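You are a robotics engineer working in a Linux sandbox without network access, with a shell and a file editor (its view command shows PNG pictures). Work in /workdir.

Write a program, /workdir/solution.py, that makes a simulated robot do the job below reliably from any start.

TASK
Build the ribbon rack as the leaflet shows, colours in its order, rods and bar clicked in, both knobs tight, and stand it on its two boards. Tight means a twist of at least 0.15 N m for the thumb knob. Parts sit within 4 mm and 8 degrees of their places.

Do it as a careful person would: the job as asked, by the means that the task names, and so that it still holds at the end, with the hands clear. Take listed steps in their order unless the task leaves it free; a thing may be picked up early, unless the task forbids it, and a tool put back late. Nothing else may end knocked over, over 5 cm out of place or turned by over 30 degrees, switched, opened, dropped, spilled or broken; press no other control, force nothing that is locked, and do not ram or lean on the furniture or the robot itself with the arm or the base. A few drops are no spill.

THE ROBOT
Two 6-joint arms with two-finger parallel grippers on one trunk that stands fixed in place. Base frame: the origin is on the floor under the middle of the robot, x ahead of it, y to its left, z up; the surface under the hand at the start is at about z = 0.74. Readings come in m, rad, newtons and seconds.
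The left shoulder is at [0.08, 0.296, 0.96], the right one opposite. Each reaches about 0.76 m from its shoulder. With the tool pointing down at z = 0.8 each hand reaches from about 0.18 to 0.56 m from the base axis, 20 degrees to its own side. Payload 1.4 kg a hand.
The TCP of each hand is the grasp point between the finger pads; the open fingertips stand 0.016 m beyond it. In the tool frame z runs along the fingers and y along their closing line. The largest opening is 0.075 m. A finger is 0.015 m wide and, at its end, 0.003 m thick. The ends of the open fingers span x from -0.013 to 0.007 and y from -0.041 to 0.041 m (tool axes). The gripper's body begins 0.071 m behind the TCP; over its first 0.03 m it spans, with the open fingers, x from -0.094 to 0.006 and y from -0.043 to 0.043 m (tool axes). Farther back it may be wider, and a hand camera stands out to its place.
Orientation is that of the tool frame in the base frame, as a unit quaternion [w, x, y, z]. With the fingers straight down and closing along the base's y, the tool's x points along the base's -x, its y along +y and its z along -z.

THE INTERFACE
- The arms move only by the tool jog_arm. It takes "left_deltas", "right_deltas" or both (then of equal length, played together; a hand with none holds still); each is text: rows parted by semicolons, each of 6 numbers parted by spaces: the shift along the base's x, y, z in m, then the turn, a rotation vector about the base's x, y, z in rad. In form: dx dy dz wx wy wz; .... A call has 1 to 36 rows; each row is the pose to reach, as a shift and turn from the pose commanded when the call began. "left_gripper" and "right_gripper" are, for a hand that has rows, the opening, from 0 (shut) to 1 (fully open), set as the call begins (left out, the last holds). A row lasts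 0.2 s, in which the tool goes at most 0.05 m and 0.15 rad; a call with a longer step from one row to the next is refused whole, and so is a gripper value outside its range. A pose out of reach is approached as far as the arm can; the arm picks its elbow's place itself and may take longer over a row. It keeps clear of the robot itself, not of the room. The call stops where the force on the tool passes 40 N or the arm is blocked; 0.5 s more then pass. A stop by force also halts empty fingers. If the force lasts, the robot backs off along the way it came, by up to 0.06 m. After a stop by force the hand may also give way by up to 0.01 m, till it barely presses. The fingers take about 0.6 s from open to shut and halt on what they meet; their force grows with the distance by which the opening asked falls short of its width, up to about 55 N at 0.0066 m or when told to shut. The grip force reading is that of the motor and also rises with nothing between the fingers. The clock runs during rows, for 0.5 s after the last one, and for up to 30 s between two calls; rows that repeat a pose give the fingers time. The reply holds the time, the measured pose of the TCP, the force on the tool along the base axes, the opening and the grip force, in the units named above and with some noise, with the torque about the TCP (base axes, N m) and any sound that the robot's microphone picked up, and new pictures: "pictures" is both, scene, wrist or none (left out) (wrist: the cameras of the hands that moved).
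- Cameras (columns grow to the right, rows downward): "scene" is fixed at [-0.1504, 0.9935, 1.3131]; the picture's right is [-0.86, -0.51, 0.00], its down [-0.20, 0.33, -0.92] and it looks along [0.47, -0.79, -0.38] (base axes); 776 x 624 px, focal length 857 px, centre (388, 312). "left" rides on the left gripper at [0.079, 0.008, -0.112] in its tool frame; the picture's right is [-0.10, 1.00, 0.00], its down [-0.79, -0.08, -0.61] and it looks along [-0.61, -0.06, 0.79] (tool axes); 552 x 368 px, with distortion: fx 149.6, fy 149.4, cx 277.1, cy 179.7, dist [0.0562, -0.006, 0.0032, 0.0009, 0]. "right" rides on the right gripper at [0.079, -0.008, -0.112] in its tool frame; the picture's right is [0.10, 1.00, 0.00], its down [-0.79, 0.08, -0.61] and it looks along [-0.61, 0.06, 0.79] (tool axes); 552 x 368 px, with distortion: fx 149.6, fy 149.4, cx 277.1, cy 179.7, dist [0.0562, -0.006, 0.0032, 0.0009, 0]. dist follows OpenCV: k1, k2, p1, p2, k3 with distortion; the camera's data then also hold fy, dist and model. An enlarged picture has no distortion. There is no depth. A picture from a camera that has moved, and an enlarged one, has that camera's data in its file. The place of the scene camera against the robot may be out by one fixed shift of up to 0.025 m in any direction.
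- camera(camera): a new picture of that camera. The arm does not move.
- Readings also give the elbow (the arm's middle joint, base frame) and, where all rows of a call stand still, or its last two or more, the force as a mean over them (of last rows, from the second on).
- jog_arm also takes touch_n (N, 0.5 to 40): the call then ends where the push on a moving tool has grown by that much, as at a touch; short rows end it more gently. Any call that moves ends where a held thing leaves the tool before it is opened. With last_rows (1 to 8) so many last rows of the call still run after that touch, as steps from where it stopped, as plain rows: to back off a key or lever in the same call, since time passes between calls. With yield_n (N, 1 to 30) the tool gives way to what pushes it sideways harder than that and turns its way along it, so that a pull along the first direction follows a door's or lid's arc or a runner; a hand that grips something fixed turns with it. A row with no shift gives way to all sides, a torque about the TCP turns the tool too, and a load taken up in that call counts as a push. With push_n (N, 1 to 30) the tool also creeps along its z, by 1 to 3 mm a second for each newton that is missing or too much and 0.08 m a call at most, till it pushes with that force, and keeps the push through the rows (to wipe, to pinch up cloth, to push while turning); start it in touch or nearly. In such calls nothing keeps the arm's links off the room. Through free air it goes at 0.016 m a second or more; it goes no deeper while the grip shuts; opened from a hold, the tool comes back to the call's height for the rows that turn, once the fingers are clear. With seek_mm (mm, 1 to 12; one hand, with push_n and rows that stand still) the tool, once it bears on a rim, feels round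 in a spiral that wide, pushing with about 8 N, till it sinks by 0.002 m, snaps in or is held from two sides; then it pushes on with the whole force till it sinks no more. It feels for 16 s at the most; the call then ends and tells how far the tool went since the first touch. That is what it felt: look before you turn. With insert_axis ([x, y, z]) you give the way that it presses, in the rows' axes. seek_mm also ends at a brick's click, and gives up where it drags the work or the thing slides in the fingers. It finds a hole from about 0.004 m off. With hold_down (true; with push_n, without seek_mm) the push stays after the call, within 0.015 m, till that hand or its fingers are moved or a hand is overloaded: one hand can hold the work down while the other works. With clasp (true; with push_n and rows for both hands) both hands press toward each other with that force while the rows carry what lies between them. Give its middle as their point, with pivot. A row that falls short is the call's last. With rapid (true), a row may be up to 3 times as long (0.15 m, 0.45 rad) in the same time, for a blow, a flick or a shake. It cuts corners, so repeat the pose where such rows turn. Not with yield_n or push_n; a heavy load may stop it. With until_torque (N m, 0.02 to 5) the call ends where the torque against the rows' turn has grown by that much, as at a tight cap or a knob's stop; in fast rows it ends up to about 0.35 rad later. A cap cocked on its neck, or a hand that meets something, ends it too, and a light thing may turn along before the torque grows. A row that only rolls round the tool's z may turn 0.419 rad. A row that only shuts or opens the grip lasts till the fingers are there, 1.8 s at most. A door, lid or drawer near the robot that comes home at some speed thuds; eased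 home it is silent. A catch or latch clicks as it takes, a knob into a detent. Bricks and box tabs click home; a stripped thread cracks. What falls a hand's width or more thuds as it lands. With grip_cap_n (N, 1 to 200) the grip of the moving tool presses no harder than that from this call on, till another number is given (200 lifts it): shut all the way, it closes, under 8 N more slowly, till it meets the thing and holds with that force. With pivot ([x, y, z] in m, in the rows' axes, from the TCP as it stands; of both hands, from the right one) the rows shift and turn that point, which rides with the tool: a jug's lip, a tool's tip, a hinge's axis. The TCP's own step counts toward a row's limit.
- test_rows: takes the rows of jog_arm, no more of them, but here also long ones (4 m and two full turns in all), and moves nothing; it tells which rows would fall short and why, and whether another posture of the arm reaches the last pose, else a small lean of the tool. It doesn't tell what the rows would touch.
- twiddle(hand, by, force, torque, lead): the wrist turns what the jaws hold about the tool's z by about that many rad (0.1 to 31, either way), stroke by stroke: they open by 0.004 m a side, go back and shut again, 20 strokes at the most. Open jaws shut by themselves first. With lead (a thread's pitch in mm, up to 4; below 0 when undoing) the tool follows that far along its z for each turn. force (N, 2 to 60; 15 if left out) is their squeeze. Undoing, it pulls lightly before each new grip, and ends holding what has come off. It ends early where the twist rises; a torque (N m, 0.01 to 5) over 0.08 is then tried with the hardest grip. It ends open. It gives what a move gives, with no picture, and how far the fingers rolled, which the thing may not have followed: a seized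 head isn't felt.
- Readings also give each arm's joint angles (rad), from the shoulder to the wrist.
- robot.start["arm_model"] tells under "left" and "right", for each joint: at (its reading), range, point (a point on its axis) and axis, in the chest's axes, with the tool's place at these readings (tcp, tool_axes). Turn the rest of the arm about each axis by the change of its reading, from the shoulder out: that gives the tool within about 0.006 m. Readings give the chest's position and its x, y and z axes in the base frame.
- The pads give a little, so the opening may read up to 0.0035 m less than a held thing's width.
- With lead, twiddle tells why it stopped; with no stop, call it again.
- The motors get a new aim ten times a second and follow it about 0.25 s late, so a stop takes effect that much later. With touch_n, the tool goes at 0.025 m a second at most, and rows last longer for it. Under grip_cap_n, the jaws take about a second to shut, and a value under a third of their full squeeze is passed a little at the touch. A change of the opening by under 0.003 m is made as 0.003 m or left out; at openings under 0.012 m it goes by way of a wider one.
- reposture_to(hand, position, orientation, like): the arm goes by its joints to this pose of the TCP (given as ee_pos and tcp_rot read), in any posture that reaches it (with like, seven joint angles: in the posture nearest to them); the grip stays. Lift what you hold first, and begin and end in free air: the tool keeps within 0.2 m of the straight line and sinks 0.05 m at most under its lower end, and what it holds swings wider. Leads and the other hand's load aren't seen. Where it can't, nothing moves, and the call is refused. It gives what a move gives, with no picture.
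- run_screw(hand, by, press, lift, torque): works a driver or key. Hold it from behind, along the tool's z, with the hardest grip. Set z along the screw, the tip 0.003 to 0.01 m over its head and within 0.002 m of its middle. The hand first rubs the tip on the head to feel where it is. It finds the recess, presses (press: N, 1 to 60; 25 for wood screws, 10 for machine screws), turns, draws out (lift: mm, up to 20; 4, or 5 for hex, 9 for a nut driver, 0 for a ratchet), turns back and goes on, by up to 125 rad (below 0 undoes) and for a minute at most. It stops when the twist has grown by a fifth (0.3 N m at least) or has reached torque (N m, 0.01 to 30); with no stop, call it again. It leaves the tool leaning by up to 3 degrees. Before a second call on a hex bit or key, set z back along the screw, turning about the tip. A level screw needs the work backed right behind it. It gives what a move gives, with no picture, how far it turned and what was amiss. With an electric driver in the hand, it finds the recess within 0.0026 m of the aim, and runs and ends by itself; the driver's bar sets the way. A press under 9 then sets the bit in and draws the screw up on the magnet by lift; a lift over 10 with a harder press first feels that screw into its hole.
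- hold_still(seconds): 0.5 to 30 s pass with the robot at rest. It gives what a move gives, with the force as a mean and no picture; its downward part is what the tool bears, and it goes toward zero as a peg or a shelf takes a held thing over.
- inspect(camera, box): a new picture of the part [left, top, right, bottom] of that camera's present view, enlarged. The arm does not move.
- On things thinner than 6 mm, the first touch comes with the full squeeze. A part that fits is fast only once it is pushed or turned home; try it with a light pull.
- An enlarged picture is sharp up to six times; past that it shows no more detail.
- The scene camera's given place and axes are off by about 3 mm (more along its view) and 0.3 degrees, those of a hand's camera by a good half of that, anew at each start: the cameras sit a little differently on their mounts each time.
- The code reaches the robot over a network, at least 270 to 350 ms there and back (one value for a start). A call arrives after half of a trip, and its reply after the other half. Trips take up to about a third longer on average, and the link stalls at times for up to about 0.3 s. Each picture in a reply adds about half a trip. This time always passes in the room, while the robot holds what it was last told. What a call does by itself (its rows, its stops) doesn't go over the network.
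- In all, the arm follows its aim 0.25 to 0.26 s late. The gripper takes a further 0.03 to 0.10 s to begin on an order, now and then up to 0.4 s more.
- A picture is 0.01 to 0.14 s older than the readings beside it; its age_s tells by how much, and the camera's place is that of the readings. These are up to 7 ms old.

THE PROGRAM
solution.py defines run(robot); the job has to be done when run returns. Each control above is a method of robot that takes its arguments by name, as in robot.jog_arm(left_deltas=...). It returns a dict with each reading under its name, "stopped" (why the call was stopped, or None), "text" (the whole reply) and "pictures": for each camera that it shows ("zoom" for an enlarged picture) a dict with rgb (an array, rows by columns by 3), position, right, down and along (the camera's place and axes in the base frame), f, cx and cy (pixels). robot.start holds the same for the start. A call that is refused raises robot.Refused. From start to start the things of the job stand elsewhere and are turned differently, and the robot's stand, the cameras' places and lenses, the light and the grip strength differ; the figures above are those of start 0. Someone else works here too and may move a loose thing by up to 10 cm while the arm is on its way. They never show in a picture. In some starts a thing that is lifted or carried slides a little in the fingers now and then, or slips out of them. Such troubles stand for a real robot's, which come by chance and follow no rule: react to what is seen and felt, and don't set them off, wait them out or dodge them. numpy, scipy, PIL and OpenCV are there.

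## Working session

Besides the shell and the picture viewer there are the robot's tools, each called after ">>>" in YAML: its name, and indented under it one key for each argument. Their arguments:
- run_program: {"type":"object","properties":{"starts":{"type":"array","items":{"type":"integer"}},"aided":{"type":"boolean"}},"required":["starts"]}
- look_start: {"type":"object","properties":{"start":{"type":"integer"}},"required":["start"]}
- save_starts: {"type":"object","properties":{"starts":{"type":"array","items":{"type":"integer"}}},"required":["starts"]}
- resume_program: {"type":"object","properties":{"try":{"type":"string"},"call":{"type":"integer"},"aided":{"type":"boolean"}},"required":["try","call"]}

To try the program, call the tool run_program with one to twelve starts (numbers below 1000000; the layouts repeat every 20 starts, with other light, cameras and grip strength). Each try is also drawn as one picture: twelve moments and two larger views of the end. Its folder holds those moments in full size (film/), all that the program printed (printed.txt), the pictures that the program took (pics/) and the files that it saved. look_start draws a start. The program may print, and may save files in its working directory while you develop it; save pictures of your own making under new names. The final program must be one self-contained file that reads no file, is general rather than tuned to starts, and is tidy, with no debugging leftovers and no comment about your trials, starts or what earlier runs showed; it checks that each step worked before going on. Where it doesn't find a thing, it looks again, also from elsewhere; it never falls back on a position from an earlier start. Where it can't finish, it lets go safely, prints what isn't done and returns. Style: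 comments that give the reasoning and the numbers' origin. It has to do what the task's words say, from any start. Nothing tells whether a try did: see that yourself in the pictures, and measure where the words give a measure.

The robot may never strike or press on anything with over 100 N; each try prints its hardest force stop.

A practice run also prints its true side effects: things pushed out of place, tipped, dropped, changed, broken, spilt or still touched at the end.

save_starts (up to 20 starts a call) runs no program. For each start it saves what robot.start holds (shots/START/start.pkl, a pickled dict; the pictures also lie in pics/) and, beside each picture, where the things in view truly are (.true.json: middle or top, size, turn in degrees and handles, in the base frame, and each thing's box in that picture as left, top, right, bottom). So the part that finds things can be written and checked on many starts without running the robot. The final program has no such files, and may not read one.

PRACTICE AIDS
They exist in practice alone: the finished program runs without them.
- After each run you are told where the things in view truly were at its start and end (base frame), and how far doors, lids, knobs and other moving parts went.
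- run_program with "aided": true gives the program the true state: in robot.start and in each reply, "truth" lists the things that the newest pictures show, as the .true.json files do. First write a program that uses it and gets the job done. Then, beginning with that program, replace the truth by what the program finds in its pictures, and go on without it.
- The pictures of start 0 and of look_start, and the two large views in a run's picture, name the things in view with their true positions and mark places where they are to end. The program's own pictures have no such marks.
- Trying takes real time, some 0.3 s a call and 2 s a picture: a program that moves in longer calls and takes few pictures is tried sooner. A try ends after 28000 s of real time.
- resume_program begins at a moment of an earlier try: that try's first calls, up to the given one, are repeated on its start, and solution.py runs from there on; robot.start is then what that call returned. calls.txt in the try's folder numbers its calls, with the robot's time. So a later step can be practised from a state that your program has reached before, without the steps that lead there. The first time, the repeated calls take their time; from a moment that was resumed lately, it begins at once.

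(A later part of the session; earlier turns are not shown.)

```bash
cd /workdir; cat src/d_vision.py src/e_arm.py
```

```text
# ---------------------------------------------------------------------------------------------------------------------
# Pictures, and matching parts in them.

def soft(value, limit, width):
    """A soft test of value > limit."""
    return np.clip((value - limit) / width + 0.5, 0, 1)


def sample(image, pixels):
    """Values between the pixels; a pixel's middle lies at half coordinates."""
    return map_coordinates(image, [pixels[..., 1] - 0.5, pixels[..., 0] - 0.5], order=1, mode="nearest")


def white_balance(rgb):
    """Gains that make the table grey: it is the bright, nearly colourless area in the picture's upper half."""
    upper = rgb[:len(rgb) // 2].reshape(-1, 3).astype(np.float32)
    bright = upper.max(axis=1)
    table = (bright > np.percentile(bright, 60)) & (upper.min(axis=1) > 0.7 * bright)
    white = np.median(upper[table], axis=0) if table.any() else np.ones(3)
    return (white.mean() / white).astype(np.float32)


class Lens:
    """Maps points in a camera's own axes to pixels and back."""

    def __init__(self, data):
        self.focal = np.array([data["f"], data.get("fy", data["f"])])
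        self.centre = np.array([data["cx"], data["cy"]])
        self.distortion = np.array(data.get("dist", np.zeros(5)), float)
        self.size = np.array(data["rgb"].shape[1::-1])

    def distort(self, flat):
        k1, k2, p1, p2, k3 = self.distortion
        x, y = flat[..., 0], flat[..., 1]
        r2 = x * x + y * y
        bulge = 1 + np.minimum(r2, 5) * (k1 + np.minimum(r2, 5) * (k2 + np.minimum(r2, 5) * k3))
        return np.stack([x * bulge + 2 * p1 * x * y + p2 * (r2 + 2 * x * x),
                         y * bulge + p1 * (r2 + 2 * y * y) + 2 * p2 * x * y], axis=-1)

    def project(self, points):
        return self.distort(points[..., :2] / np.maximum(points[..., 2:], 1e-3)) * self.focal + self.centre

    def rays(self, pixels):
        target = (np.asarray(pixels, float) - self.centre) / self.focal
        flat = target.copy()
        for _ in range(8):
            flat += 0.9 * (target - self.distort(flat))
        return np.concatenate([flat, np.ones(flat.shape[:-1] + (1,))], axis=-1)


class Picture:
    """One picture of a hand's camera. It is valid until that arm moves."""

    def __init__(self, data, camera, gains):
        self.lens, self.camera = Lens(data), camera
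        self.rgb = data["rgb"].astype(np.float32) * gains
        self.hsv = cv2.cvtColor(cv2.GaussianBlur(self.rgb, (0, 0), 0.8) / 255, cv2.COLOR_RGB2HSV)
        self.white = np.percentile(self.hsv[..., 2], 90)
        self.cache = {}

    def project(self, points):
        return self.lens.project(put(inverse(self.camera.pose), points))

    def on_level(self, pixels, height):
        """Where the pixels' rays meet a level plane (far away for rays that do not)."""
        rays = self.lens.rays(pixels) @ self.camera.pose[:3, :3].T
        eye = self.camera.position
        return eye + rays * ((height - eye[2]) / np.minimum(rays[..., 2:], -1e-3))

    def paint(self, name, lenient=False):
        """How well each pixel fits a paint, from 0 to 1. The lenient test is for a part whose place is known. In a
        hand's shadow all is very dark, so that black is only what is darker than its neighbours, and the bluish room
        light shifts a pale hue by up to 25 degrees; the glossy teal looks half as strong at a grazing angle."""
        if (name, lenient) not in self.cache:
            hue, saturation, value = np.moveaxis(self.hsv, 2, 0)
            value = value / self.white
            if name in ("black", "finger"):
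                limit = 0.4
                if lenient and name == "black":
                    limit = np.minimum(limit, 1.5 * cv2.erode(value, np.ones((17, 17))) + 0.07)
                fit = soft(limit, value, 0.35 * limit)
            elif name == "metal":
                # In an overview: a thin streak, lighter or darker than what is round it.
                closed, opened = (cv2.morphologyEx(value, way, np.ones((5, 5))) for way in (cv2.MORPH_CLOSE, cv2.MORPH_OPEN))
                fit = soft(closed - opened, 0.06, 0.02)
            else:
                (middle, tolerance, least), darkest = PAINTS[name], 0.16
                if lenient:
                    tolerance += 18 if name == "pink" else 8
                    least, darkest = least / 2 if name == "teal" else least, 0.04
                off = np.abs((hue - middle + 180) % 360 - 180)
                fit = soft(tolerance, off, 6) * soft(saturation, least, 0.1) * soft(value, darkest, 0.05)
            self.cache[name, lenient] = fit
        return self.cache[name, lenient]

    def grain(self, blur):
        """Edge strength by direction (xx, xy, yy), capped so that faint edges count nearly as much as bold ones."""
        if blur not in self.cache:
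            smooth = cv2.GaussianBlur(self.rgb, (0, 0), 1.2)
            dx, dy = (cv2.Sobel(smooth, -1, a, b, scale=0.125) for a, b in ((1, 0), (0, 1)))
            tensor = np.stack([(dx * dx).sum(2), (dx * dy).sum(2), (dy * dy).sum(2)], axis=2)
            tensor /= tensor[..., :1] + tensor[..., 2:] + 16
            self.cache[blur] = cv2.GaussianBlur(tensor, (0, 0), blur)
        return self.cache[blur]

    def painted(self, points, inside, outside):
        """How well the pixels on both sides of edges fit their paint. Bare metal may look like anything but wood."""
        result = np.ones(inside.shape[:-1])
        for name in set(points["paint"]):
            these = points["paint"] == name
            if name == "metal":
                result[these] -= 0.9 * sample(self.paint("wood"), inside[these])
            else:
                fit, border = self.paint(name, lenient=True), points["border"][these, None]
                result[these] = sample(fit, inside[these]) * (1 - 0.7 * border * sample(fit, outside[these]))
        return result


class Outline:
    """A part's visible edges in a picture, and how they move with a twist of the part."""

    SPACING = 4     # pixels between edge points; closer ones would tell nothing new

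    def __init__(self, picture, part, others):
        eye, origin = picture.camera.position, part.position
        # What is fixed to the teal board is matched along with it, as the board itself comes to be mostly hidden.
        whole = [part] + [other for other in others if other.parent is part and other.kind in ("rod", "board")]
        points = np.concatenate([piece.edges(eye) for piece in whole])
        pixels = picture.project(points["at"])
        keep = np.all((pixels > 4) & (pixels < picture.lens.size - 4), axis=1)
        points, pixels = points[keep], pixels[keep]
        cells = np.c_[np.floor(pixels / self.SPACING), points["border"]]
        keep = np.sort(np.unique(cells, axis=0, return_index=True)[1])
        points = points[keep]
        # A part's own pieces are shrunk and the sight lines ended early, so that an edge does not hide itself.
        short = points["at"] + 2.5 * MM * unit(eye - points["at"])
        hidden = np.zeros(len(points), bool)
        for other in {*whole, *others}:
            hidden |= other.hides(eye, short, (-0.2 if other in whole else 0.6) * MM)
        points = points[~hidden]
        pixels, step = picture.project(points["at"]), 0.1 * MM
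        by_shift = np.stack([picture.project(points["at"] + step * e) - pixels for e in np.eye(3)], axis=2) / step
        by_turn = np.cross((points["at"] - origin)[:, None, :], by_shift)
        along = unit(np.einsum("nij,nj->ni", by_shift, points["along"]))
        normals = np.c_[along[:, 1], -along[:, 0]]
        normals *= np.sign(np.einsum("ni,nij,nj->n", normals, by_shift, points["out"]))[:, None]
        # Two edges that run side by side a few pixels apart would be mistaken for each other.
        across, lengthwise = (np.abs(axes @ pixels.T - (axes * pixels).sum(axis=1)[:, None])
                              for axes in (normals, along))
        parallel = np.abs(normals @ normals.T) > 0.97
        keep = ~(parallel & (across > 0.8) & (across < 3.5) & (lengthwise < self.SPACING)).any(axis=1)
        self.points, self.pixels, self.normals = points[keep], pixels[keep], normals[keep]
        self.motion = np.concatenate([by_shift, by_turn], axis=2)[keep]
        self.slopes = np.einsum("ni,nij->nj", self.normals, self.motion)
        # Points along a long side all say the same; those on ends, corners and holes are worth more. An edge between
        # two faces of one paint shows only in some light, and bare metal mirrors what is round it.
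        worth = (parallel & (across < 4))[keep].sum(axis=1) ** -0.6
        worth *= np.where(self.points["border"], 1, 0.2) * np.where(self.points["paint"] == "metal", 0.5, 1)
        self.worth = worth / max(worth.sum(), 1e-9)

    def rate(self, picture, twists, blur):
        """A rough score for each of many twists."""
        few = np.searchsorted(np.cumsum(self.worth), (np.arange(100) + 0.5) / 100)
        normals = self.normals[few, None]
        pixels = self.pixels[few, None] + np.einsum("nij,mj->nmi", self.motion[few], twists)
        column, row = np.moveaxis(np.clip(pixels, 0, picture.lens.size - 1).astype(int), 2, 0)
        tensor = picture.grain(blur)[row, column]
        x, y = normals[..., 0], normals[..., 1]
        across = tensor[..., 0] * x * x + 2 * tensor[..., 1] * x * y + tensor[..., 2] * y * y
        gap = (1.5 + blur / 2) * normals
        return (across * (0.1 + picture.painted(self.points[few], pixels - gap, pixels + gap))).mean(axis=0)

    def roughly(self, picture, spread):
        """The best twist within a covariance, by sampling ever more closely round the best samples."""
        random = np.random.default_rng(0)
        values, vectors = np.linalg.eigh(spread)
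        root = vectors * np.sqrt(np.maximum(values, 0))
        reach = np.sqrt(np.mean(np.square(self.slopes @ root).sum(axis=1)))
        best, scale = np.zeros((1, 6)), 1.3
        while True:
            blur = int(np.clip(reach * scale / 4, 1, 6))
            trials = best[random.integers(len(best), size=500)] + scale * random.normal(size=(500, 6))
            trials = np.r_[best, trials]
            scores = self.rate(picture, trials @ root.T, blur) * np.exp(-np.square(trials).sum(axis=1) / 150)
            best, scale = trials[np.argsort(-scores)[:8]], scale / 2.2
            if reach * scale < 0.7:
                return root @ best[0]

    def measure(self, picture, window):
        """For each point: how far off along its normal the edge really is, and how sure that is."""
        steps = np.arange(-window - 4, window + 4.1, 0.5)
        normals = self.normals[:, None]
        line = self.pixels[:, None] + steps[None, :, None] * normals
        sideways = normals[..., ::-1] * [1, -1]
        profile = np.stack([sum(sample(picture.rgb[..., c], line + k * sideways) for k in (-1, 0, 1)) / 3
                            for c in range(3)], axis=2)
        slope = 2 * np.linalg.norm(gaussian_filter1d(profile, 1.6, axis=1, order=1), axis=2)
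        peak = (slope >= np.roll(slope, 1, axis=1)) & (slope > np.roll(slope, -1, axis=1)) & (np.abs(steps) <= window)
        sure = peak * soft(slope, 3, 4) * picture.painted(self.points, line - 2.5 * normals, line + 2.5 * normals)
        pick = (sure * np.sqrt(slope) * np.exp(-np.square(steps / window))).argmax(axis=1)
        pick = np.clip(pick, 5, len(steps) - 6)
        rows = np.arange(len(pick))
        # The lens blurs light, not the picture's gamma-coded values: the edge is the middle of the step in light.
        light = (profile[rows[:, None], pick[:, None] + np.arange(-5, 6)] / 255) ** 2.2
        rise = np.maximum(np.einsum("nsc,nc->ns", np.diff(light, axis=1), light[:, -1] - light[:, 0]), 0) ** 2
        middle = rise @ (np.arange(10) - 4.5) / np.maximum(rise.sum(axis=1), 1e-20) / 2
        return steps[pick] + middle, sure[rows, pick]


class Match:
    """Fits one part in one picture, starting from the estimate. Nothing is changed until `accept`."""

    EDGE_NOISE = 0.35                           # pixels
    INDEPENDENT = 40                            # neighbouring points share their errors: count at most this many
    FLOOR = doubt(0.12, 0.12, 0.08, 0.08)       # the shapes and the lens are known no better

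    def __init__(self, picture, part, others, search=None):
        self.part, self.camera, self.quality, self.count = part, picture.camera, 0.0, 0
        start, sway = part.local, self.sway()
        self.spread = sway @ part.belief.cov @ sway.T + np.diag(self.FLOOR ** 2)
        self.twist = np.zeros(6)
        spread = self.spread
        if search is not None:
            spread = np.linalg.inv(np.linalg.inv(spread) + np.diag(search ** -2.0))
        base, carrier = part.pose, pose() if part.parent is None else part.parent.pose
        try:
            for window in (None, 5, 3, 2):
                part.local = inverse(carrier) @ nudged(base, self.twist)
                self.outline = Outline(picture, part, others)
                self.count = len(self.outline.points)
                if self.count < 10:
                    self.quality = 0.0
                    return
                if window is None:
                    self.twist = self.outline.roughly(picture, spread)
                else:
                    self.refine(picture, window)
        finally:
            part.local = start
        self.pose = nudged(base, self.twist)

    def refine(self, picture, window):
        rough = self.part.rough * np.linalg.norm(self.outline.slopes[:, :3], axis=1).max()
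        offsets, sure = self.outline.measure(picture, window + rough)
        # A seventh unknown takes up how much wider or narrower the blur makes the whole part look.
        slopes = np.c_[self.outline.slopes, np.ones(self.count)]
        offsets = offsets + slopes[:, :6] @ self.twist
        prior = np.zeros((7, 7))
        prior[:6, :6], prior[6, 6] = np.linalg.inv(self.spread), 0.25 ** -2
        solution = np.r_[self.twist, 0]
        for tolerance in np.geomspace(window, max(0.8, window / 3), 6) + 2 * rough:
            self.misses = offsets - slopes @ solution
            weights = sure / (1 + np.square(self.misses / tolerance)) ** 2
            weights *= min(1, self.INDEPENDENT / max(weights.sum(), 1e-9)) / (self.EDGE_NOISE + rough / 2) ** 2
            weight, pull = slopes.T @ (weights[:, None] * slopes), slopes.T @ (weights * offsets)
            solution = np.linalg.solve(weight + prior, pull)
        self.twist = solution[:6]
        share = weight[:6, 6] / (weight[6, 6] + prior[6, 6])
        self.weight, self.pull = weight[:6, :6] - np.outer(share, weight[6, :6]), pull[:6] - share * pull[6]
        self.hits = (sure > 0.25) & (np.abs(self.misses) < 1.2 + rough)
        self.quality = self.hits @ self.outline.worth
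        self.surprise = np.sqrt(self.twist @ prior[:6, :6] @ self.twist)

    def sway(self):
        return self.part.sway(self.part.position) - self.camera.sway(self.part.position)

< truncated lines 267-287 >
...gs and can bump into them."""

    def __init__(self, corners):
        self.corners = np.asarray(corners, float)
        hull = ConvexHull(self.corners)
        self.planes = np.unique(hull.equations.round(9), axis=0)
        self.skin = (np.random.default_rng(0).dirichlet([0.4] * 3, 24) @ self.corners[hull.simplices]).reshape(-1, 3)

    def edges(self, eye):
        return np.zeros(0, EDGE)

    def distance(self, points):
        """From the nearest of these points; below zero if one is inside. Round corners it comes out a little short."""
        return (points @ self.planes[:, :3].T + self.planes[:, 3]).max(axis=1).min(initial=1.0)


def taper(*sections):
    """A block through rectangles (z, x from, x to, y from, y to) in mm, in tool axes."""
    return Block([np.array([x, y, z]) * MM for z, x0, x1, y0, y1 in sections for x in (x0, x1) for y in (y0, y1)])


# A finger on the +y or -y side, from its pad outward. Its shape is traced from the hand's own pictures.
FINGERS = {side: [taper((16, -6, 7, 0, 3 * side), (-14, -28, 7, 0, 8.5 * side)),
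                  taper((-14, -28, 7, 0, 8.5 * side), (-62, -75, 7, 0, 33 * side))] for side in (1, -1)}


def finger_trace(side):
    """The edges of an open fingertip that its camera sees against the table."""
    lines = []
    for start, end, out in (((6.6, 3.35, 9.8), (6.6, 7.45, -13), (0, 1, 0)), ((4.4, 0, 15.2), (-3, 0, 15.2), (0, 0, 1))):
        start, end = np.array([start, end]) * [1, side, 1] * MM
        points = np.linspace(start, end, 24)
        lines.append(edges(points + [0, side * OPENING / 2, 0], unit(end - start), np.multiply(out, [1, side, 1]),
                           "finger"))
    return Marking(np.concatenate(lines))


def camera_pose(data):
    return pose(data["position"], squared_up(np.c_[data["right"], data["down"], data["along"]]))


# The rest of a hand: the palm with the fingers' rails, the wrist with its motor, and the camera.
BODY = [taper((-62, -94, 6, -75, 75), (-101, -94, 6, -75, 75)),
        taper((-101, -80, -6, -37, 37), (-190, -125, -6, -37, 37), (-270, -85, -6, -37, 37)),
        taper((-97, 64, 96, -22, 22), (-132, 64, 100, -22, 22))]
# The plate that the arms stand on overhangs the table's edge.
PLATE = Block([[x, y, z] for x in (-0.3, 0.16) for y in (-0.5, 0.5) for z in (0.80, 0.857)])


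class Arm:
    """One arm: what it reads, how those readings err, and its moves. All poses given to it are true poses."""

    JOINTS = [0, 1, 3, 4, 5, 6]         # the third of the seven readings is no real joint
    # The errors: each joint's zero, the shoulder's place, the sag of the four loaded joints, and a rest that changes
    # from move to move.
    ZEROS, SHOULDER, SAG, REST = slice(0, 6), slice(6, 12), slice(12, 16), slice(16, 22)
    DRIFT = doubt(0.8, 0.8, 0.2, 0.2)
    STIFFNESS = np.array([80, 80, 80, 10, 10, 10])      # N m per rad, from the force read against the lag
    PLAY = doubt(0.4, 0.2, 0.06, 0.08)      # the gears' play, at each move

    def __init__(self, robot, belief, side):
        self.robot, self.belief, self.side = robot, belief, side
        self.sign = 1 if side == "left" else -1     # the right arm is the left one's mirror image
        model, chest = robot.start["arm_model"][side], np.array(robot.start["chest position"])
        self.zero, self.limits, self.points, axes = (np.array(model[key], float)[self.JOINTS]
                                                     for key in ("at", "range", "point", "axis"))
        self.points, self.axes = self.points + chest, unit(axes)
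        self.tool = pose(model["tcp"] + chest, squared_up(np.array(model["tool_axes"]).T))
        self.errors = np.zeros(22)
        self.slot = belief.enrol(self, np.r_[[2.2 * DEG] * 6, doubt(5, 5, 0.6, 0.6), [0.6 * DEG] * 4, self.DRIFT])
        self.fingers = [Part(belief, "hand", "finger", FINGERS[sign], "black") for sign in (1, -1)]
        self.body = Part(belief, "hand", "palm", BODY[:2], "black")
        self.tips = Part(belief, "hand", "fingertips", [finger_trace(1), finger_trace(-1)], "black")
        for part in self.fingers + [self.body, self.tips]:
            part.parent = self
        self.angles, self.shots = self.zero, 1
        self.read(robot.start)
        self.command, self.droop = self.reading, np.zeros(6)
        data = robot.start["pictures"][side]
        self.mount = inverse(self.reading) @ camera_pose(data)
        self.camera = Frame(belief, self, self.mount, doubt(1.5, 3, 0.2, 0.2))
        self.lens, self.gains = Lens(data), white_balance(data["rgb"])

    def read(self, reply):
        w, x, y, z = reply[self.side + "_tcp_rot"]
        self.reading = pose(reply[self.side + "_ee_pos"], Rotation.from_quat([x, y, z, w]).as_matrix())
        self.width = reply[self.side + "_gripper_width"]
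        self.force = np.array(reply[self.side + "_wrist_force"])
        self.torque = np.array(reply[self.side + "_torque"])
        angles = np.array(reply[self.side + "_joint angles"])[self.JOINTS]
        # The changing rest is forgotten as the joints move on, over about a quarter of a radian.
        moved = np.linalg.norm(angles - self.angles)
        kept = np.exp(-moved / 0.25)
        rest = slice(self.slot.start + self.REST.start, self.slot.stop)
        self.errors[self.REST] *= kept
        self.belief.cov[rest, :] *= kept
        self.belief.cov[:, rest] *= kept
        self.belief.cov[rest, rest] += np.diag(self.DRIFT ** 2 * (1 - kept ** 2) + self.PLAY ** 2 * min(1, moved / 0.005))
        self.angles = angles
        for finger, sign in zip(self.fingers, (1, -1)):
            finger.local = pose([0, sign * self.width / 2, 0])
        self.correct(0)

    def correct(self, step):
        self.errors += step
        self.pose, self.by_error = self.truly(self.reading, self.angles)

    def sway(self, point):
        result = np.zeros((6, len(self.belief.cov)))
        result[:, self.slot] = lever(point - self.pose[:3, 3]) @ self.by_error
        return result

    def kinematics(self, angles):
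        """The tool's pose at these joint angles, and its twist for each joint."""
        chain, axes, points = pose(), [], []
        for axis, point, spin in zip(self.axes, self.points, turn(self.axes * (angles - self.zero)[:, None])):
            axes.append(chain[:3, :3] @ axis)
            points.append(put(chain, point))
            chain = chain @ pose(point - spin @ point, spin)
        tool = chain @ self.tool
        return tool, np.c_[np.cross(axes, tool[:3, 3] - points), axes].T

    def solve(self, reading):
        """Joint angles for a reading, and by how much the arm is too short for it. The first joint turns the plane in
        which the next three work; the axes of the last two meet in that plane, at the hub."""
        foot, shoulder, elbow, wrist = self.points[:4]
        hub = self.points[5] + self.axes[5] * np.dot(self.points[4] - self.points[5], self.axes[5])
        upper, fore, last = np.linalg.norm([elbow - shoulder, wrist - elbow, hub - wrist], axis=1)
        kink = self.zero[2] - angle_between(elbow - shoulder, wrist - elbow)
        hub = put(reading @ inverse(self.tool), hub)
        bearing = yaw_of(hub - foot)
        axes = turn(-bearing * UP) @ reading[:3, :3]
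        dip = np.pi / 2 + wrapped(np.arctan2(axes[0, 2], axes[2, 2]) - np.pi / 2)
        out = np.linalg.norm((hub - foot)[:2]) - np.linalg.norm((shoulder - foot)[:2]) - last * np.sin(dip)
        rise = hub[2] - shoulder[2] - last * np.cos(dip)
        bend = np.arccos(np.clip((out ** 2 + rise ** 2 - upper ** 2 - fore ** 2) / (2 * upper * fore), -1, 1))
        lean = np.arctan2(out, rise) - np.arctan2(fore * np.sin(bend), upper + fore * np.cos(bend))
        angles = [-self.sign * bearing, lean, bend + kink, dip - lean - bend - kink, np.arccos(-self.sign * axes[1, 2]),
                  self.sign * np.arctan2(-axes[1, 0], axes[1, 1])]
        return np.array(angles), max(0, np.hypot(out, rise) - upper - fore)

    def truly(self, reading, angles):
        """The true pose behind a reading, and its twist for each of the errors."""
        nominal, jacobian = self.kinematics(angles)
        load = jacobian[2, 1:5] / 0.3       # the lever of the hand's weight on each joint, in units of 0.3 m
        bent, jacobian = self.kinematics(angles + self.errors[self.ZEROS] + np.r_[0, self.errors[self.SAG] * load, 0])
        tool = bent @ inverse(nominal) @ reading
        from_shoulder = lever(tool[:3, 3] - self.points[0])
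        tool = nudged(tool, from_shoulder @ self.errors[self.SHOULDER] + self.errors[self.REST])
        return tool, np.c_[jacobian, from_shoulder, jacobian[:, 1:5] * load, np.eye(6)]

    def reading_for(self, target, rounds=3):
        reading = target
        for _ in range(rounds):
            reading = nudged(reading, twist_between(self.truly(reading, self.solve(reading)[0])[0], target))
        return reading

    def leeway(self, target):
        """How far (rad) the joints stay from their limits at this pose; below zero if it is out of reach. A nearly
        straight elbow counts as a limit, as small corrections would need large swings of it."""
        angles, short = self.solve(self.reading_for(target, rounds=1))
        spare = min((angles - self.limits[:, 0]).min(), (self.limits[:, 1] - angles).min(), angles[2] - 0.5)
        return spare - short / (50 * MM)

    def lookout(self, ahead=0.30, out=0.22):
        """A pose from which the camera has a wide view of the table."""
        return pose([ahead, out * self.sign, 0.99], tool_axes(0, 12 * DEG))

    def order(self, control, **arguments):
        reply = getattr(self.robot, control)(**arguments)
        self.read(reply)
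        if reply["stopped"]:
            self.command, self.droop = self.reading, np.zeros(6)
        return reply

    def jog(self, commands, opening=None, **options):
        """Plays commanded poses, one to a row. The reply's text is that of all the calls this takes."""
        if opening is not None:
            options[self.side + "_gripper"] = float(np.clip(opening / OPENING, 0, 1))
        text = ""
        for first in range(0, len(commands), 36):
            rows = commands[first:first + 36]
            options[self.side + "_deltas"] = ";".join(
                " ".join(f"{value:.5f}" for value in twist_between(self.command, row)) for row in rows)
            self.command = rows[-1]
            reply = self.order("jog_arm", **options)
            text += reply["text"]
            if reply["stopped"]:
                break
        return {**reply, "text": text}

    def wobble(self, rows, sizes):
        """Rows with a to and fro of all joints (sizes in mrad) laid over them. Dry friction holds a joint up to
        7 mrad off its aim; a wobble that dies away leaves it within about one."""
        shake = self.kinematics(self.solve(rows[-1])[0])[1] @ np.array([0.6, 1, -1, 0.8, 0.8, 0.8]) / 1000
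        return [nudged(row, shake * size * (-1) ** count) for count, (row, size) in enumerate(zip(rows, sizes))]

    def command_for(self, target):
        return nudged(self.reading_for(target), self.droop)

    def move(self, *targets, stride=30 * MM, exact=False, **options):
        """Goes through true poses. An exact move is for free air only."""
        rows = [self.command]
        for target in targets:
            # The arm trails its aim, so it would cut a corner where the aim did not wait.
            rows += rows[-1:] * (len(rows) > 1) + steps(rows[-1], self.command_for(target), stride)
        end = rows[-1:]
        if exact:
            rows += end * 2 + self.wobble(end * 8, np.linspace(10, 3, 8))
        reply = self.jog(rows[1:] + end * 3, **options)
        if exact and not reply["stopped"]:
            # Part of what is missing is friction, which will be different next time.
            self.droop += 0.6 * (twist_between(self.reading, self.command) - self.droop)
        return reply

    def settle(self, target, within, **options):
        """Exact moves until the tool is near enough."""
        for _ in range(4):
            if np.linalg.norm(twist_between(self.pose, target)[:2]) < within and abs(self.pose[2, 3] - target[2, 3]) < 1.5 * MM:
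                break
            if self.move(target, exact=True, **options)["stopped"]:
                break

    def creep(self, target, **options):
        """A slow move that wobbles all the way, so that it keeps to its line and finds a chamfer."""
        rows = steps(self.command, self.command_for(target), 2 * MM)
        rows = self.wobble(rows + rows[-1:] * 6, [8] * len(rows) + [8, 7, 6, 5, 4, 3]) + rows[-1:] * 2
        return self.jog(rows, **options)

    def pressing(self, newtons, reading):
        """The command that pushes straight down on what the tool touches at this reading. The joints are springs, so
        each is aimed as far beyond its place as its share of the load needs. Aiming the tool straight into the work
        would also push sideways, by about a third."""
        angles = self.solve(reading)[0]
        torques = -newtons * self.truly(reading, angles)[1][2, self.ZEROS]
        beyond = self.kinematics(angles + torques / self.STIFFNESS)[0] @ inverse(self.kinematics(angles)[0])
        return nudged(beyond @ reading, self.droop)

    def press(self, newtons):
        """Pushes straight down; 0 lets off."""
        rows = steps(self.command, self.pressing(newtons, self.reading), 4 * MM)
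        return self.jog(rows + rows[-1:] * 3)

    def grip(self, opening, **options):
        return self.jog([self.command], opening, **options)

    def picture(self, points=None, margin=10):
        """A picture enlarged on these points (sharp up to six times), or the whole view."""
        for _ in range(4):
            if points is None:
                data = self.robot.camera(camera=self.side)["pictures"][self.side]
            else:
                data = self.robot.inspect(camera=self.side, box=self.box(points, margin))["pictures"]["zoom"]
            # A picture is a little older than the camera's place that comes with it, so the arm has to be at rest.
            mount = inverse(self.reading) @ camera_pose(data)
            if np.linalg.norm(mount[:3, 3] - self.mount[:3, 3]) < 1.5 * MM:
                break
            self.order("hold_still", seconds=0.7)
        self.shots += 1
        self.mount = nudged(self.mount, twist_between(self.mount, mount) / self.shots)
        self.reading = camera_pose(data) @ inverse(self.mount)
        self.correct(0)
        return Picture(data, self.camera, self.gains)

    def box(self, points, margin):
        size = self.lens.size
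        pixels = np.clip(self.lens.project(put(inverse(self.camera.pose), points)), 0, size)
        low, high = pixels.min(axis=0) - margin, pixels.max(axis=0) + margin
        half = size / 2 * np.clip(((high - low) / size).max(), 1 / 6, 0.9)
        middle = np.clip((low + high) / 2, half, size - half)
        return [int(round(value)) for value in np.r_[middle - half, middle + half]]
```

```bash
cd /workdir; sed -n 262,278p src/d_vision.py; sed -n 1,12p src/e_arm.py; cat src/f_find.py src/g_plan.py
```

```text
        self.surprise = np.sqrt(self.twist @ prior[:6, :6] @ self.twist)

    def sway(self):
        return self.part.sway(self.part.position) - self.camera.sway(self.part.position)

    def accept(self):
        # What was measured is the part's pose against the camera, so it moves along as the camera's is corrected.
        damping = np.linalg.inv(np.eye(6) + self.weight @ np.diag(self.FLOOR ** 2))
        weight, slope = damping @ self.weight, damping @ (self.pull - self.weight @ self.twist)
        from_base = inverse(self.camera.pose)

        def observe():
            change = self.camera.pose @ from_base
            back = np.kron(np.eye(2), change[:3, :3].T)
            return back @ self.sway(), weight, slope + weight @ back @ twist_between(self.part.pose, change @ self.pose)

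        self.part.belief.learn(observe)
# ---------------------------------------------------------------------------------------------------------------------
# The arms.

OPENING = 75 * MM
PAD_GIVE = 1.2 * MM     # the opening reads this much less than a held part's width


class Block:
    """A convex piece of a hand. It hides things and can bump into them."""

    def __init__(self, corners):
        self.corners = np.asarray(corners, float)
# ---------------------------------------------------------------------------------------------------------------------
# Finding the parts and keeping track of them.

def hull(pixels):
    return cv2.convexHull(pixels.astype(np.float32))


def centroid(outline):
    moments = cv2.moments(outline)
    return np.float32([moments["m10"], moments["m01"]]) / max(moments["m00"], 1e-6)


def overlap(first, second):
    """Share of their joint area that two convex outlines have in common when they are centred on each other."""
    common = cv2.intersectConvexConvex(first - centroid(first), second - centroid(second))[0]
    return common / max(cv2.contourArea(first) + cv2.contourArea(second) - common, 1)


def rests(part, on_side, step):
    """Poses of a part on a floor at the origin, `step` degrees apart. An upright rod stands in a socket."""
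    yaws = [pose(axes=turn(angle * DEG * UP)) for angle in range(0, 360, step)]
    if on_side:
        return [yaw @ pose(part.skin[:, 0].max() * UP, turn([0, np.pi / 2, 0])) for yaw in yaws]
    return [pose(SOCKET * (part.kind == "rod") * UP)] if part.round else yaws


class Bench:
    """The arms and the parts."""

    GOOD = 0.6      # share of a part's visible edges that must be found in a picture

    def __init__(self, robot):
        self.robot, self.belief = robot, Belief()
        belief = self.belief
        self.left, self.right = Arm(robot, belief, "left"), Arm(robot, belief, "right")
        self.arms = [self.left, self.right]
        self.base = Part(belief, "board", "teal board", board_shape("teal", 4.5 * MM), "teal")
        self.lid = Part(belief, "board", "closing board", board_shape("wood", 4 * MM), "wood")
        self.bar = Part(belief, "rod", "guide bar", rod_shape("metal", 5.5 * MM, PIN), "metal")
        self.rods = [Part(belief, "rod", "rod", rod_shape("wood", 6 * MM, STUD), "wood") for _ in range(2)]
        self.rolls = {colour: Part(belief, "roll", colour + " roll", roll_shape(colour), colour)
                      for colour in ROLL_HEIGHTS}
        self.knobs = [Part(belief, "knob", "knob", knob_shape(), "knob") for _ in range(2)]
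        self.parts = [self.base, self.lid, self.bar, *self.rods, *self.rolls.values(), *self.knobs]
        self.trays = [Part(belief, "tray", "tray", tray_shape(length * MM), "metal") for length in (335, 300)]
        self.plate = Part(belief, "robot", "plate", [PLATE], "black")
        self.leaflet = np.array([0.5, -0.5])    # least x of its foot and y of its right end, from the rod tray
        self.surveyed = False
        self.random = np.random.default_rng(0)

    def solids(self):
        hands = [part for arm in self.arms for part in arm.fingers + [arm.body]]
        return hands + [self.plate] + [part for part in self.parts if part.found]

    def riders(self, carrier):
        return [part for part in self.parts if part.found and part.rides_on(carrier)]

    def place_trays(self):
        """Both trays are laid out the same way every time, so the parts on them tell where they are."""
        centres = np.array([roll.position[:2] for roll in self.rolls.values()])
        middle = centres.mean(axis=0)
        along = np.linalg.svd(centres - middle)[2][0]
        # The three sockets stand in a row across the rod tray, 112 mm beyond its middle.
        first, second, third = sorted(self.rods + [self.bar], key=lambda rod: rod.position[1])
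        axes = turn((yaw_of(third.position - first.position) - np.pi / 2) * UP)
        frames = (pose([*middle, TABLE], turn(yaw_of(along) * UP)),
                  pose([*(second.position - 112 * MM * axes[:, 0])[:2], TABLE], axes))
        # Each shares the errors of a part on it, so that it follows as those are found out.
        for tray, part, frame in zip(self.trays, (self.rolls["green"], second), frames):
            tray.assume(part, inverse(part.pose) @ frame, np.zeros(6))
            tray.attach(None)
        self.surveyed = True
        # The leaflet stands at least 65 mm behind the sockets, and ends at most 100 mm to the right of the middle one.
        self.leaflet = (second.position - self.trays[1].position)[:2] + [65 * MM, -100 * MM]
        for part in self.parts:
            self.place_leaflet(part)

    def place_leaflet(self, part):
        """The leaflet stands behind all parts but those to its right, which leave room for a hand beside it."""
        (foot, end), skin = self.leaflet, put(part.pose, part.skin) - self.trays[1].position
        x, y = skin.mean(axis=0)[:2]
        if y > end + 40 * MM:
            self.leaflet[0] = max(foot, skin[:, 0].max() + 10 * MM)
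        elif x > foot - 65 * MM:
            self.leaflet[1] = max(end, y + 85 * MM)

    def floor(self, point):
        """Height of the table, or of a tray's floor, at a point."""
        spots = [put(inverse(tray.pose), [*point[:2], TRAY]) for tray in self.trays]
        inside = any((tray.shape[0].planes @ [*spot, 1]).max() < 0 for tray, spot in zip(self.trays, spots))
        return TRAY if inside else TABLE

    def see(self, picture, part):
        """Learns from the part's look in a picture, if it is about where it is thought to be."""
        match = Match(picture, part, [] if part.kind == "hand" else self.solids())
        if match.quality < self.GOOD or match.surprise > 5:
            return False
        match.accept()
        return True

    def look(self, arm, *parts, also=(), margin=10):
        """One picture enlarged on the parts; tells for each whether it was seen."""
        shown = [*parts, *(fixed for fixed in [self.bar, *self.rods, self.lid] if fixed.parent in parts)]
        picture = arm.picture(np.concatenate([part.edges(arm.camera.position)["at"] for part in shown]), margin)
        seen = [self.see(picture, part) for part in parts]
        for part in also:
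            self.see(picture, part)
        return seen

    def patches(self, picture, whole):
        """Outlines of the patches in the paints of these parts, as far as no other thing accounts for them."""
        paints = [whole[0].paint] + [part.paint for part in whole if part.paint not in ("metal", "black")]
        mask = np.max([picture.paint(paint) for paint in paints], axis=0) > 0.5
        for known in self.solids() + self.trays:
            points = put(inverse(picture.camera.pose) @ known.pose, known.skin)
            if known not in whole and points[:, 2].min() > 0:
                outline, area = hull(picture.lens.project(points)).astype(int), np.zeros(mask.shape, np.uint8)
                if known.kind != "tray":
                    cv2.fillConvexPoly(area, outline, 1)
                if paints == ["metal"]:
                    # Any thing's outline may look like a streak.
                    mask &= cv2.polylines(area, [outline], True, 1, 7) == 0
                else:
                    mask &= cv2.dilate(area, np.ones((3, 3))) * picture.paint(known.paint, lenient=True) < 0.5
        # On the rack, the rolls' cream rims part one paint from the next.
        mask = cv2.morphologyEx(mask.astype(np.uint8), cv2.MORPH_CLOSE, np.ones((5, 5) if whole[1:] else (1, 1)))
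        labels = cv2.connectedComponents(mask)[1]
        return [hull(np.argwhere(labels == label)[:, ::-1] + 0.5)
                for label in np.flatnonzero(np.bincount(labels.ravel()) >= 15)[1:]]

    def guesses(self, picture, part):
        """For each of the likeliest patches, the few poses of a loose part that would explain it."""
        if part is self.bar and not part.fallen:
            # Bare metal has no colour to go by, but the tray's three sockets are evenly spaced in a row.
            first, second = (rod.pose for rod in self.rods)
            ends = [[shifted(a, a[:3, 3] - b[:3, 3])] for a, b in ((first, second), (second, first))]
            return ends if all(rod.found for rod in self.rods) else []
        whole = [part] + self.riders(part)
        # A rod's tenon and stud do not show its paint.
        coat = np.concatenate([put(inverse(part.pose) @ each.pose, each.skin[np.abs(each.skin[:, 2] - SPAN / 2) <= SPAN / 2])
                               for each in whole])[::len(whole)]
        ways = rests(part, False, 10) + rests(part, True, 10) * (part.fallen and part.kind != "board")
        # All that belongs to the job lies within this part of the table.
        low, high, groups = [0.12, -0.7], [0.68, 0.47], []
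        if part is self.bar and self.surveyed:
            # Farther out, the edges of the leaflet and of the furniture would pass for bare metal.
            rolls, rods = (tray.position for tray in self.trays)
            low, high = [0.12, rods[1] - 0.2], [rods[0] + self.leaflet[0], rolls[1]]
        for patch in self.patches(picture, whole):
            rated = []
            for rest in ways:
                middle = put(rest, coat).mean(axis=0)
                spot = picture.on_level(centroid(patch), TABLE + middle[2])
                if np.all((low < spot[:2]) & (spot[:2] < high)):
                    floor = self.floor(spot) if self.surveyed else TABLE if part is self.base else TRAY
                    guess = shifted(rest, [*(spot - middle)[:2], floor])
                    drawn = hull(picture.project(put(guess, coat)))
                    rated.append((overlap(patch, drawn), shifted(guess, spot - picture.on_level(centroid(drawn), spot[2]))))
            rated.sort(key=lambda pair: -pair[0])
            group = []
            for share, guess in rated:
                if share > max(0.25, 0.7 * rated[0][0]) and all(np.linalg.norm(twist_between(guess, kept)[3:]) > 1 for kept in group):
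                    group.append(guess)
            if group:
                groups.append((rated[0][0], group))
        return [group for share, group in sorted(groups, key=lambda pair: -pair[0])[:4]]

    def cloud(self, without):
        """Points on the surfaces of all other things."""
        return np.concatenate([put(thing.pose, thing.skin) for thing in self.solids() + self.trays if thing not in without])

    def variants(self, part, guess, eye):
        """Poses to start a match from, each with its doubt. Some of a fallen part's patch may have been missed, and
        it may lie aslant where there is something to prop it up."""
        # A knob, or a part that has been moved, may lie on the table or on a tray.
        height = 2.5 if part.kind == "knob" or self.surveyed else 0.5
        flat = doubt(40, height, 1 if part.kind == "rod" else 0.2, 30)
        yield guess, flat
        shape, cloud = Block(part.skin[::3]), self.cloud([part] + self.riders(part))
        middle, floor = put(guess, part.skin.mean(axis=0)), put(guess, part.skin)[:, 2].min()
        for slide, tilt in self.random.normal(size=(15 * part.fallen, 2, 3)):
            frame = shifted(guess, guess[:3, :3] @ (slide * np.ptp(part.skin, axis=0) / 10) * [1, 1, 0])
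            if shape.distance(put(inverse(frame), cloud)) > 4 * MM:
                yield frame, flat
            else:
                frame = swivelled(frame, middle, tilt * [8, 8, 2] * DEG)
                rise = floor - put(frame, part.skin)[:, 2].min()
                yield shifted(frame, rise * (eye - middle) / (eye - middle)[2]), doubt(40, 4, 5, 30)

    def spot(self, arm, part, groups):
        """Checks guesses at a loose part's pose, with one enlarged picture for each group, and takes the best."""
        def suppose(frame, sigma):
            part.assume(None, frame, sigma)
            part.sunk = part.kind == "rod" and not part.on_side

        part.found, riders = False, self.riders(part)
        quality, best = self.GOOD + 0.1, None
        for group in groups:
            points = np.concatenate([put(guess, part.skin) for guess in group])
            picture = arm.picture(points, margin=14 + 2 * len(riders) + 10 * part.fallen)
            for start in [start for guess in group for start in self.variants(part, guess, arm.camera.position)]:
                suppose(*start)
                match = Match(picture, part, self.solids(), doubt(7, 7, 7, 5))
                # Where other things hide most of a part, the rest of it could be anything.
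                if match.quality > quality and match.count > 0.6 * len(Outline(picture, part, riders).points):
                    quality, best = match.quality, (start, match)
            if quality > 0.8:
                break
        if best is not None:
            suppose(*best[0])
            best[1].accept()
            part.found = True
# ---------------------------------------------------------------------------------------------------------------------
# Choosing grips and ways that the arm can reach and that touch nothing.

class Space:
    """What one arm has to keep clear of, as things now stand. The other hand can make room, so it counts only for a
    move that is about to be made. Plans keep margins, of which `slack` (0 to 1) gives up the most."""

    def __init__(self, bench, arm, without=(), moving=False, slack=0.0):
        self.arm, self.leaflet = arm, bench.leaflet + bench.trays[1].position[:2]
        self.finger_gap, self.body_gap, self.joint_gap = (2 - 2.5 * slack) * MM, (10 - 5 * slack) * MM, 0.1 - 0.05 * slack
        self.cloud = bench.cloud([*without, *(thing for thing in bench.solids()
                                              if thing.rides_on(arm) or thing.kind == "hand" and not moving)])
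        self.known = {}

    def gap(self, block, frame):
        """How far a block is from everything else. The leaflet leans back by about 0.3."""
        corners = put(frame, block.corners)
        near = np.all((self.cloud > corners.min(axis=0) - 30 * MM) & (self.cloud < corners.max(axis=0) + 30 * MM), axis=1)
        (foot, end), skin = self.leaflet, np.r_[corners, put(frame, block.skin)]
        return min(block.distance(put(inverse(frame), self.cloud[near])), PLATE.distance(skin), skin[:, 2].min() - TABLE,
                   np.maximum(foot + 0.3 * (skin[:, 2] - TABLE) - skin[:, 0], end - skin[:, 1]).min())

    def room(self, hand, opening):
        """Clearance to spare for the fingers and for the rest of the hand."""
        fingers = min(self.gap(block, hand @ pose([0, side * opening / 2, 0]))
                      for side, blocks in FINGERS.items() for block in blocks)
        return fingers - self.finger_gap, min(self.gap(block, hand) for block in BODY) - self.body_gap

    def ease(self, hand, opening, rise):
        """How comfortably the hand comes down by `rise` to this pose: up to 3, or minus infinity if it cannot."""
        key = (opening, rise, *np.round(hand[:3].ravel(), 3))
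            self.known[key] = -np.inf
            ends = [hand, shifted(hand, rise * UP)]
            leeway = min(self.arm.leeway(end) for end in ends)
            if leeway > self.joint_gap:
                fingers, body = np.min([self.room(end, opening) for end in ends], axis=0)
                eye, tip = put(hand, self.arm.mount[:3, 3]), put(hand, [[0, 0, 15 * MM]])
                if min(fingers, body) > 0 and not screens(PLATE.planes - [0, 0, 0, 5 * MM], eye, tip)[0]:
                    self.known[key] = np.minimum([leeway / 0.5, fingers / (5 * MM), body / (12 * MM)], 1).sum()
                    self.known[key] -= 0.15 * abs(self.arm.solve(hand)[0][5])

    def way(self, start, goal, opening, load):
        """Corners of a way up, over and down, no higher than need be; or None. The load is a block in tool axes."""
        def spare(hand):
            gaps = self.room(hand, opening)
            return min(gaps if load is None else (*gaps, self.gap(load, hand) - 3 * MM))

        def clear(hand):
            # Moving fast, the arm strays by some millimetres; near the ends it may be as close as they are.
            need = min(8 * MM, *(gap + 0.1 * np.linalg.norm(hand[:3, 3] - at) - 1 * MM for at, gap in ends))
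            return self.arm.leeway(hand) > least and spare(hand) > need

        def corner(hand, top, middle):
            # High up the arm reaches less far and the wrist bends more, and a tall thing may stand close by. So the
            # corner may have to be drawn in, out or aside, or the hand turned on its way up.
            inward = 50 * MM * unit((self.arm.points[0] - top[:3, 3]) * [1, 1, 0])
            drawn = [shifted(top, turn(angle * DEG * UP) @ inward) for angle in (0, 180, 90, 270)]
            for option in (top, *drawn, pose(top[:3, 3], halfway)):
                if all(map(clear, steps(middle, option, 12 * MM) + steps(hand, option, 12 * MM))):
                    return option

        ends = [(hand[:3, 3], spare(hand)) for hand in (start, goal)]
        # The shortest turn of the hand may lead through the last joint's stop; the mean of the joints does not.
        halfway = self.arm.kinematics((self.arm.solve(start)[0] + self.arm.solve(goal)[0]) / 2)[0][:3, :3]
        least = min(0.05, self.arm.leeway(start) - 0.02)
        for height in np.arange(min(start[2, 3], goal[2, 3]), 1.1, 20 * MM):
            tops = [shifted(hand, max(height - hand[2, 3], 0) * UP) for hand in (start, goal)]
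            middle = pose((tops[0] + tops[1])[:3, 3] / 2, halfway)
            if clear(middle):
                first, last = corner(start, tops[0], middle), corner(goal, tops[1], middle)
                if first is not None and last is not None:
                    return first, middle, last, goal
        return None


def bulk(parts, hand):
    """One block round all these parts, in the axes of a hand; None for no parts."""
    return Block(np.concatenate([put(inverse(hand) @ part.pose, part.skin[::3]) for part in parts])) if parts else None


def spun(frame):
    """The poses of a round part that differ only in how it is turned about its axis."""
    return [frame @ pose(axes=turn(angle * DEG * UP)) for angle in range(0, 360, 15)]


def pinch(point, yaw, pitch):
    """A hand's pose with the middle of its pads' last 18 mm at a point."""
    axes = tool_axes(yaw, pitch * DEG)
    return pose(point - axes @ [-2 * MM, 0, 8 * MM], axes)


def grips(part):
    """Ways to take a part from above, in its own axes: the hand's pose and a mark against it. A leaning hand reaches
    farther, an upright one nearer."""
    def at(along, height, yaw, pitch):
        # The fingertips' lowest corner stays about 4 mm above what the part lies on.
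        return pinch(np.array([0, along, height + 4.5 * abs(np.sin(pitch * DEG))]) * MM, yaw, pitch)

    if part.handle in ("board", "lid"):
        under = pose((part.handle == "lid") * (BOARD_THICK + SPAN) * UP)
        return [(under @ at(along, 12.5, yaw, pitch), abs(along) / 60 + abs(pitch - 10) / 60)
                for along in (0, -20, 20, -40, 40) for yaw in (np.pi / 2, -np.pi / 2) for pitch in (-10, 0, 10, 20, 30, 38)]
    if part.handle == "stud":
        # The jaws close along the rack, which keeps it level. The closing board leaves them only the stud's tip.
        under = pose(HOLES["middle"] + (BOARD_THICK + SPAN) * UP)
        return [(under @ at(0, height, yaw, pitch), height / 20 + abs(pitch - 10) / 60)
                for height in (12.5, 25.5) for yaw in (0, np.pi) for pitch in (0, 10, 20)]
    if part.on_side:
        # The fingertips have to lean back, or the hand would end level when it has turned the part upright. The other
        # grips serve to lay it down in a better way first. On a rod the fingertips go as near to the floor as they may.
        level = pose(axes=turn(yaw_of(-part.pose[2, :2]) * UP) @ turn([0, -np.pi / 2, 0]))
        spots = (58 * MM, 76 * MM, 40 * MM) if part.kind == "rod" else (part.skin[:, 2].mean(),)
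        lift = max(0, 11.8 * MM - part.skin[:, 0].max())
        return [(level @ pinch(np.array([along, 0, lift]), yaw, pitch), abs(pitch + 28) / 100)
                for along in spots for yaw in (0, np.pi) for pitch in (-34, -28, -22, -16, 0, 15, 28)]
    height, pitches, best = {"rod": (58, (12, 22, 32), 22), "roll": (12.5, (-18, -8, 0, 8, 18, 28), 12),
                             "knob": (12.5, (-15, 0, 12, 24), 0)}[part.kind]
    return [(frame @ at(0, height, 0, pitch), abs(pitch - best) / 40) for frame in spun(pose()) for pitch in pitches]


def girth(part):
    """A part's width between the fingers, and the opening to come and go with."""
    width = {"board": BOARD_WIDTH, "rod": 11.5 * MM, "roll": 2 * ROLL_RADIUS, "knob": 2 * KNOB_RADIUS,
             "stud": 6 * MM, "lid": BOARD_WIDTH, "edge": BOARD_THICK}[part.handle]
    return width, min(OPENING, width + 16 * MM)


def stroke(arm, knob):
    """Poses of a hand on a knob, 0.1 rad apart, for the longest turn to the right that the arm can make. An upright
    hand feels the twist best; one that leans a little reaches some 35 mm farther."""
    point, runs = knob.position + 13.5 * MM * UP, []
    for pitch in (0, 6):
        hands = [pinch(point, yaw_of(point - arm.points[0]) - step / 10, pitch) for step in range(-18, 19)]
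        runs += [list(run) for reachable, run in groupby(hands, lambda hand: arm.leeway(hand) > 0.15) if reachable]
    return max(runs, key=len, default=[])


def tipped(point, yaw, angle):
    """The rack's pose when it is tipped about the teal board's square-cornered edge, whose middle is at `point`."""
    return pose(point, turn(yaw * UP) @ turn([0, angle, 0])) @ pose([-BOARD_WIDTH / 2, 0, 0])


# The rack is taken by the closing board's thickness, at the edge that ends on top. Midway between the rods, where its
# weight is centred, the rolls leave room for a finger to go 14 mm deep.
RACK_PINCH = np.array([5 * MM - BOARD_WIDTH / 2, (HOLES["middle"][1] + HOLES["far"][1]) / 2, SPAN + 1.5 * BOARD_THICK])
RACK_GRIP = pose(RACK_PINCH, turn([0, -np.pi / 2, 0])) @ pinch(np.zeros(3), np.pi / 2, 5)


class Goal:
    """Where a part is to go: poses on a frame (None: the table) that would all do, and the height to come down from."""

    def __init__(self, onto, seats, rise):
        self.onto, self.seats, self.rise = onto, seats, rise

    def world(self, seat):
        return seat if self.onto is None else self.onto.pose @ seat

    def best(self, space, part, hold):
        """The ease of the best seat for a part that lies in the hand as `hold`, and that seat."""
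        rated = [(space.ease(self.world(seat) @ inverse(hold), girth(part)[1], self.rise), seat) for seat in self.seats]
        return max([(-np.inf, None)] + rated, key=lambda pair: pair[0])
```

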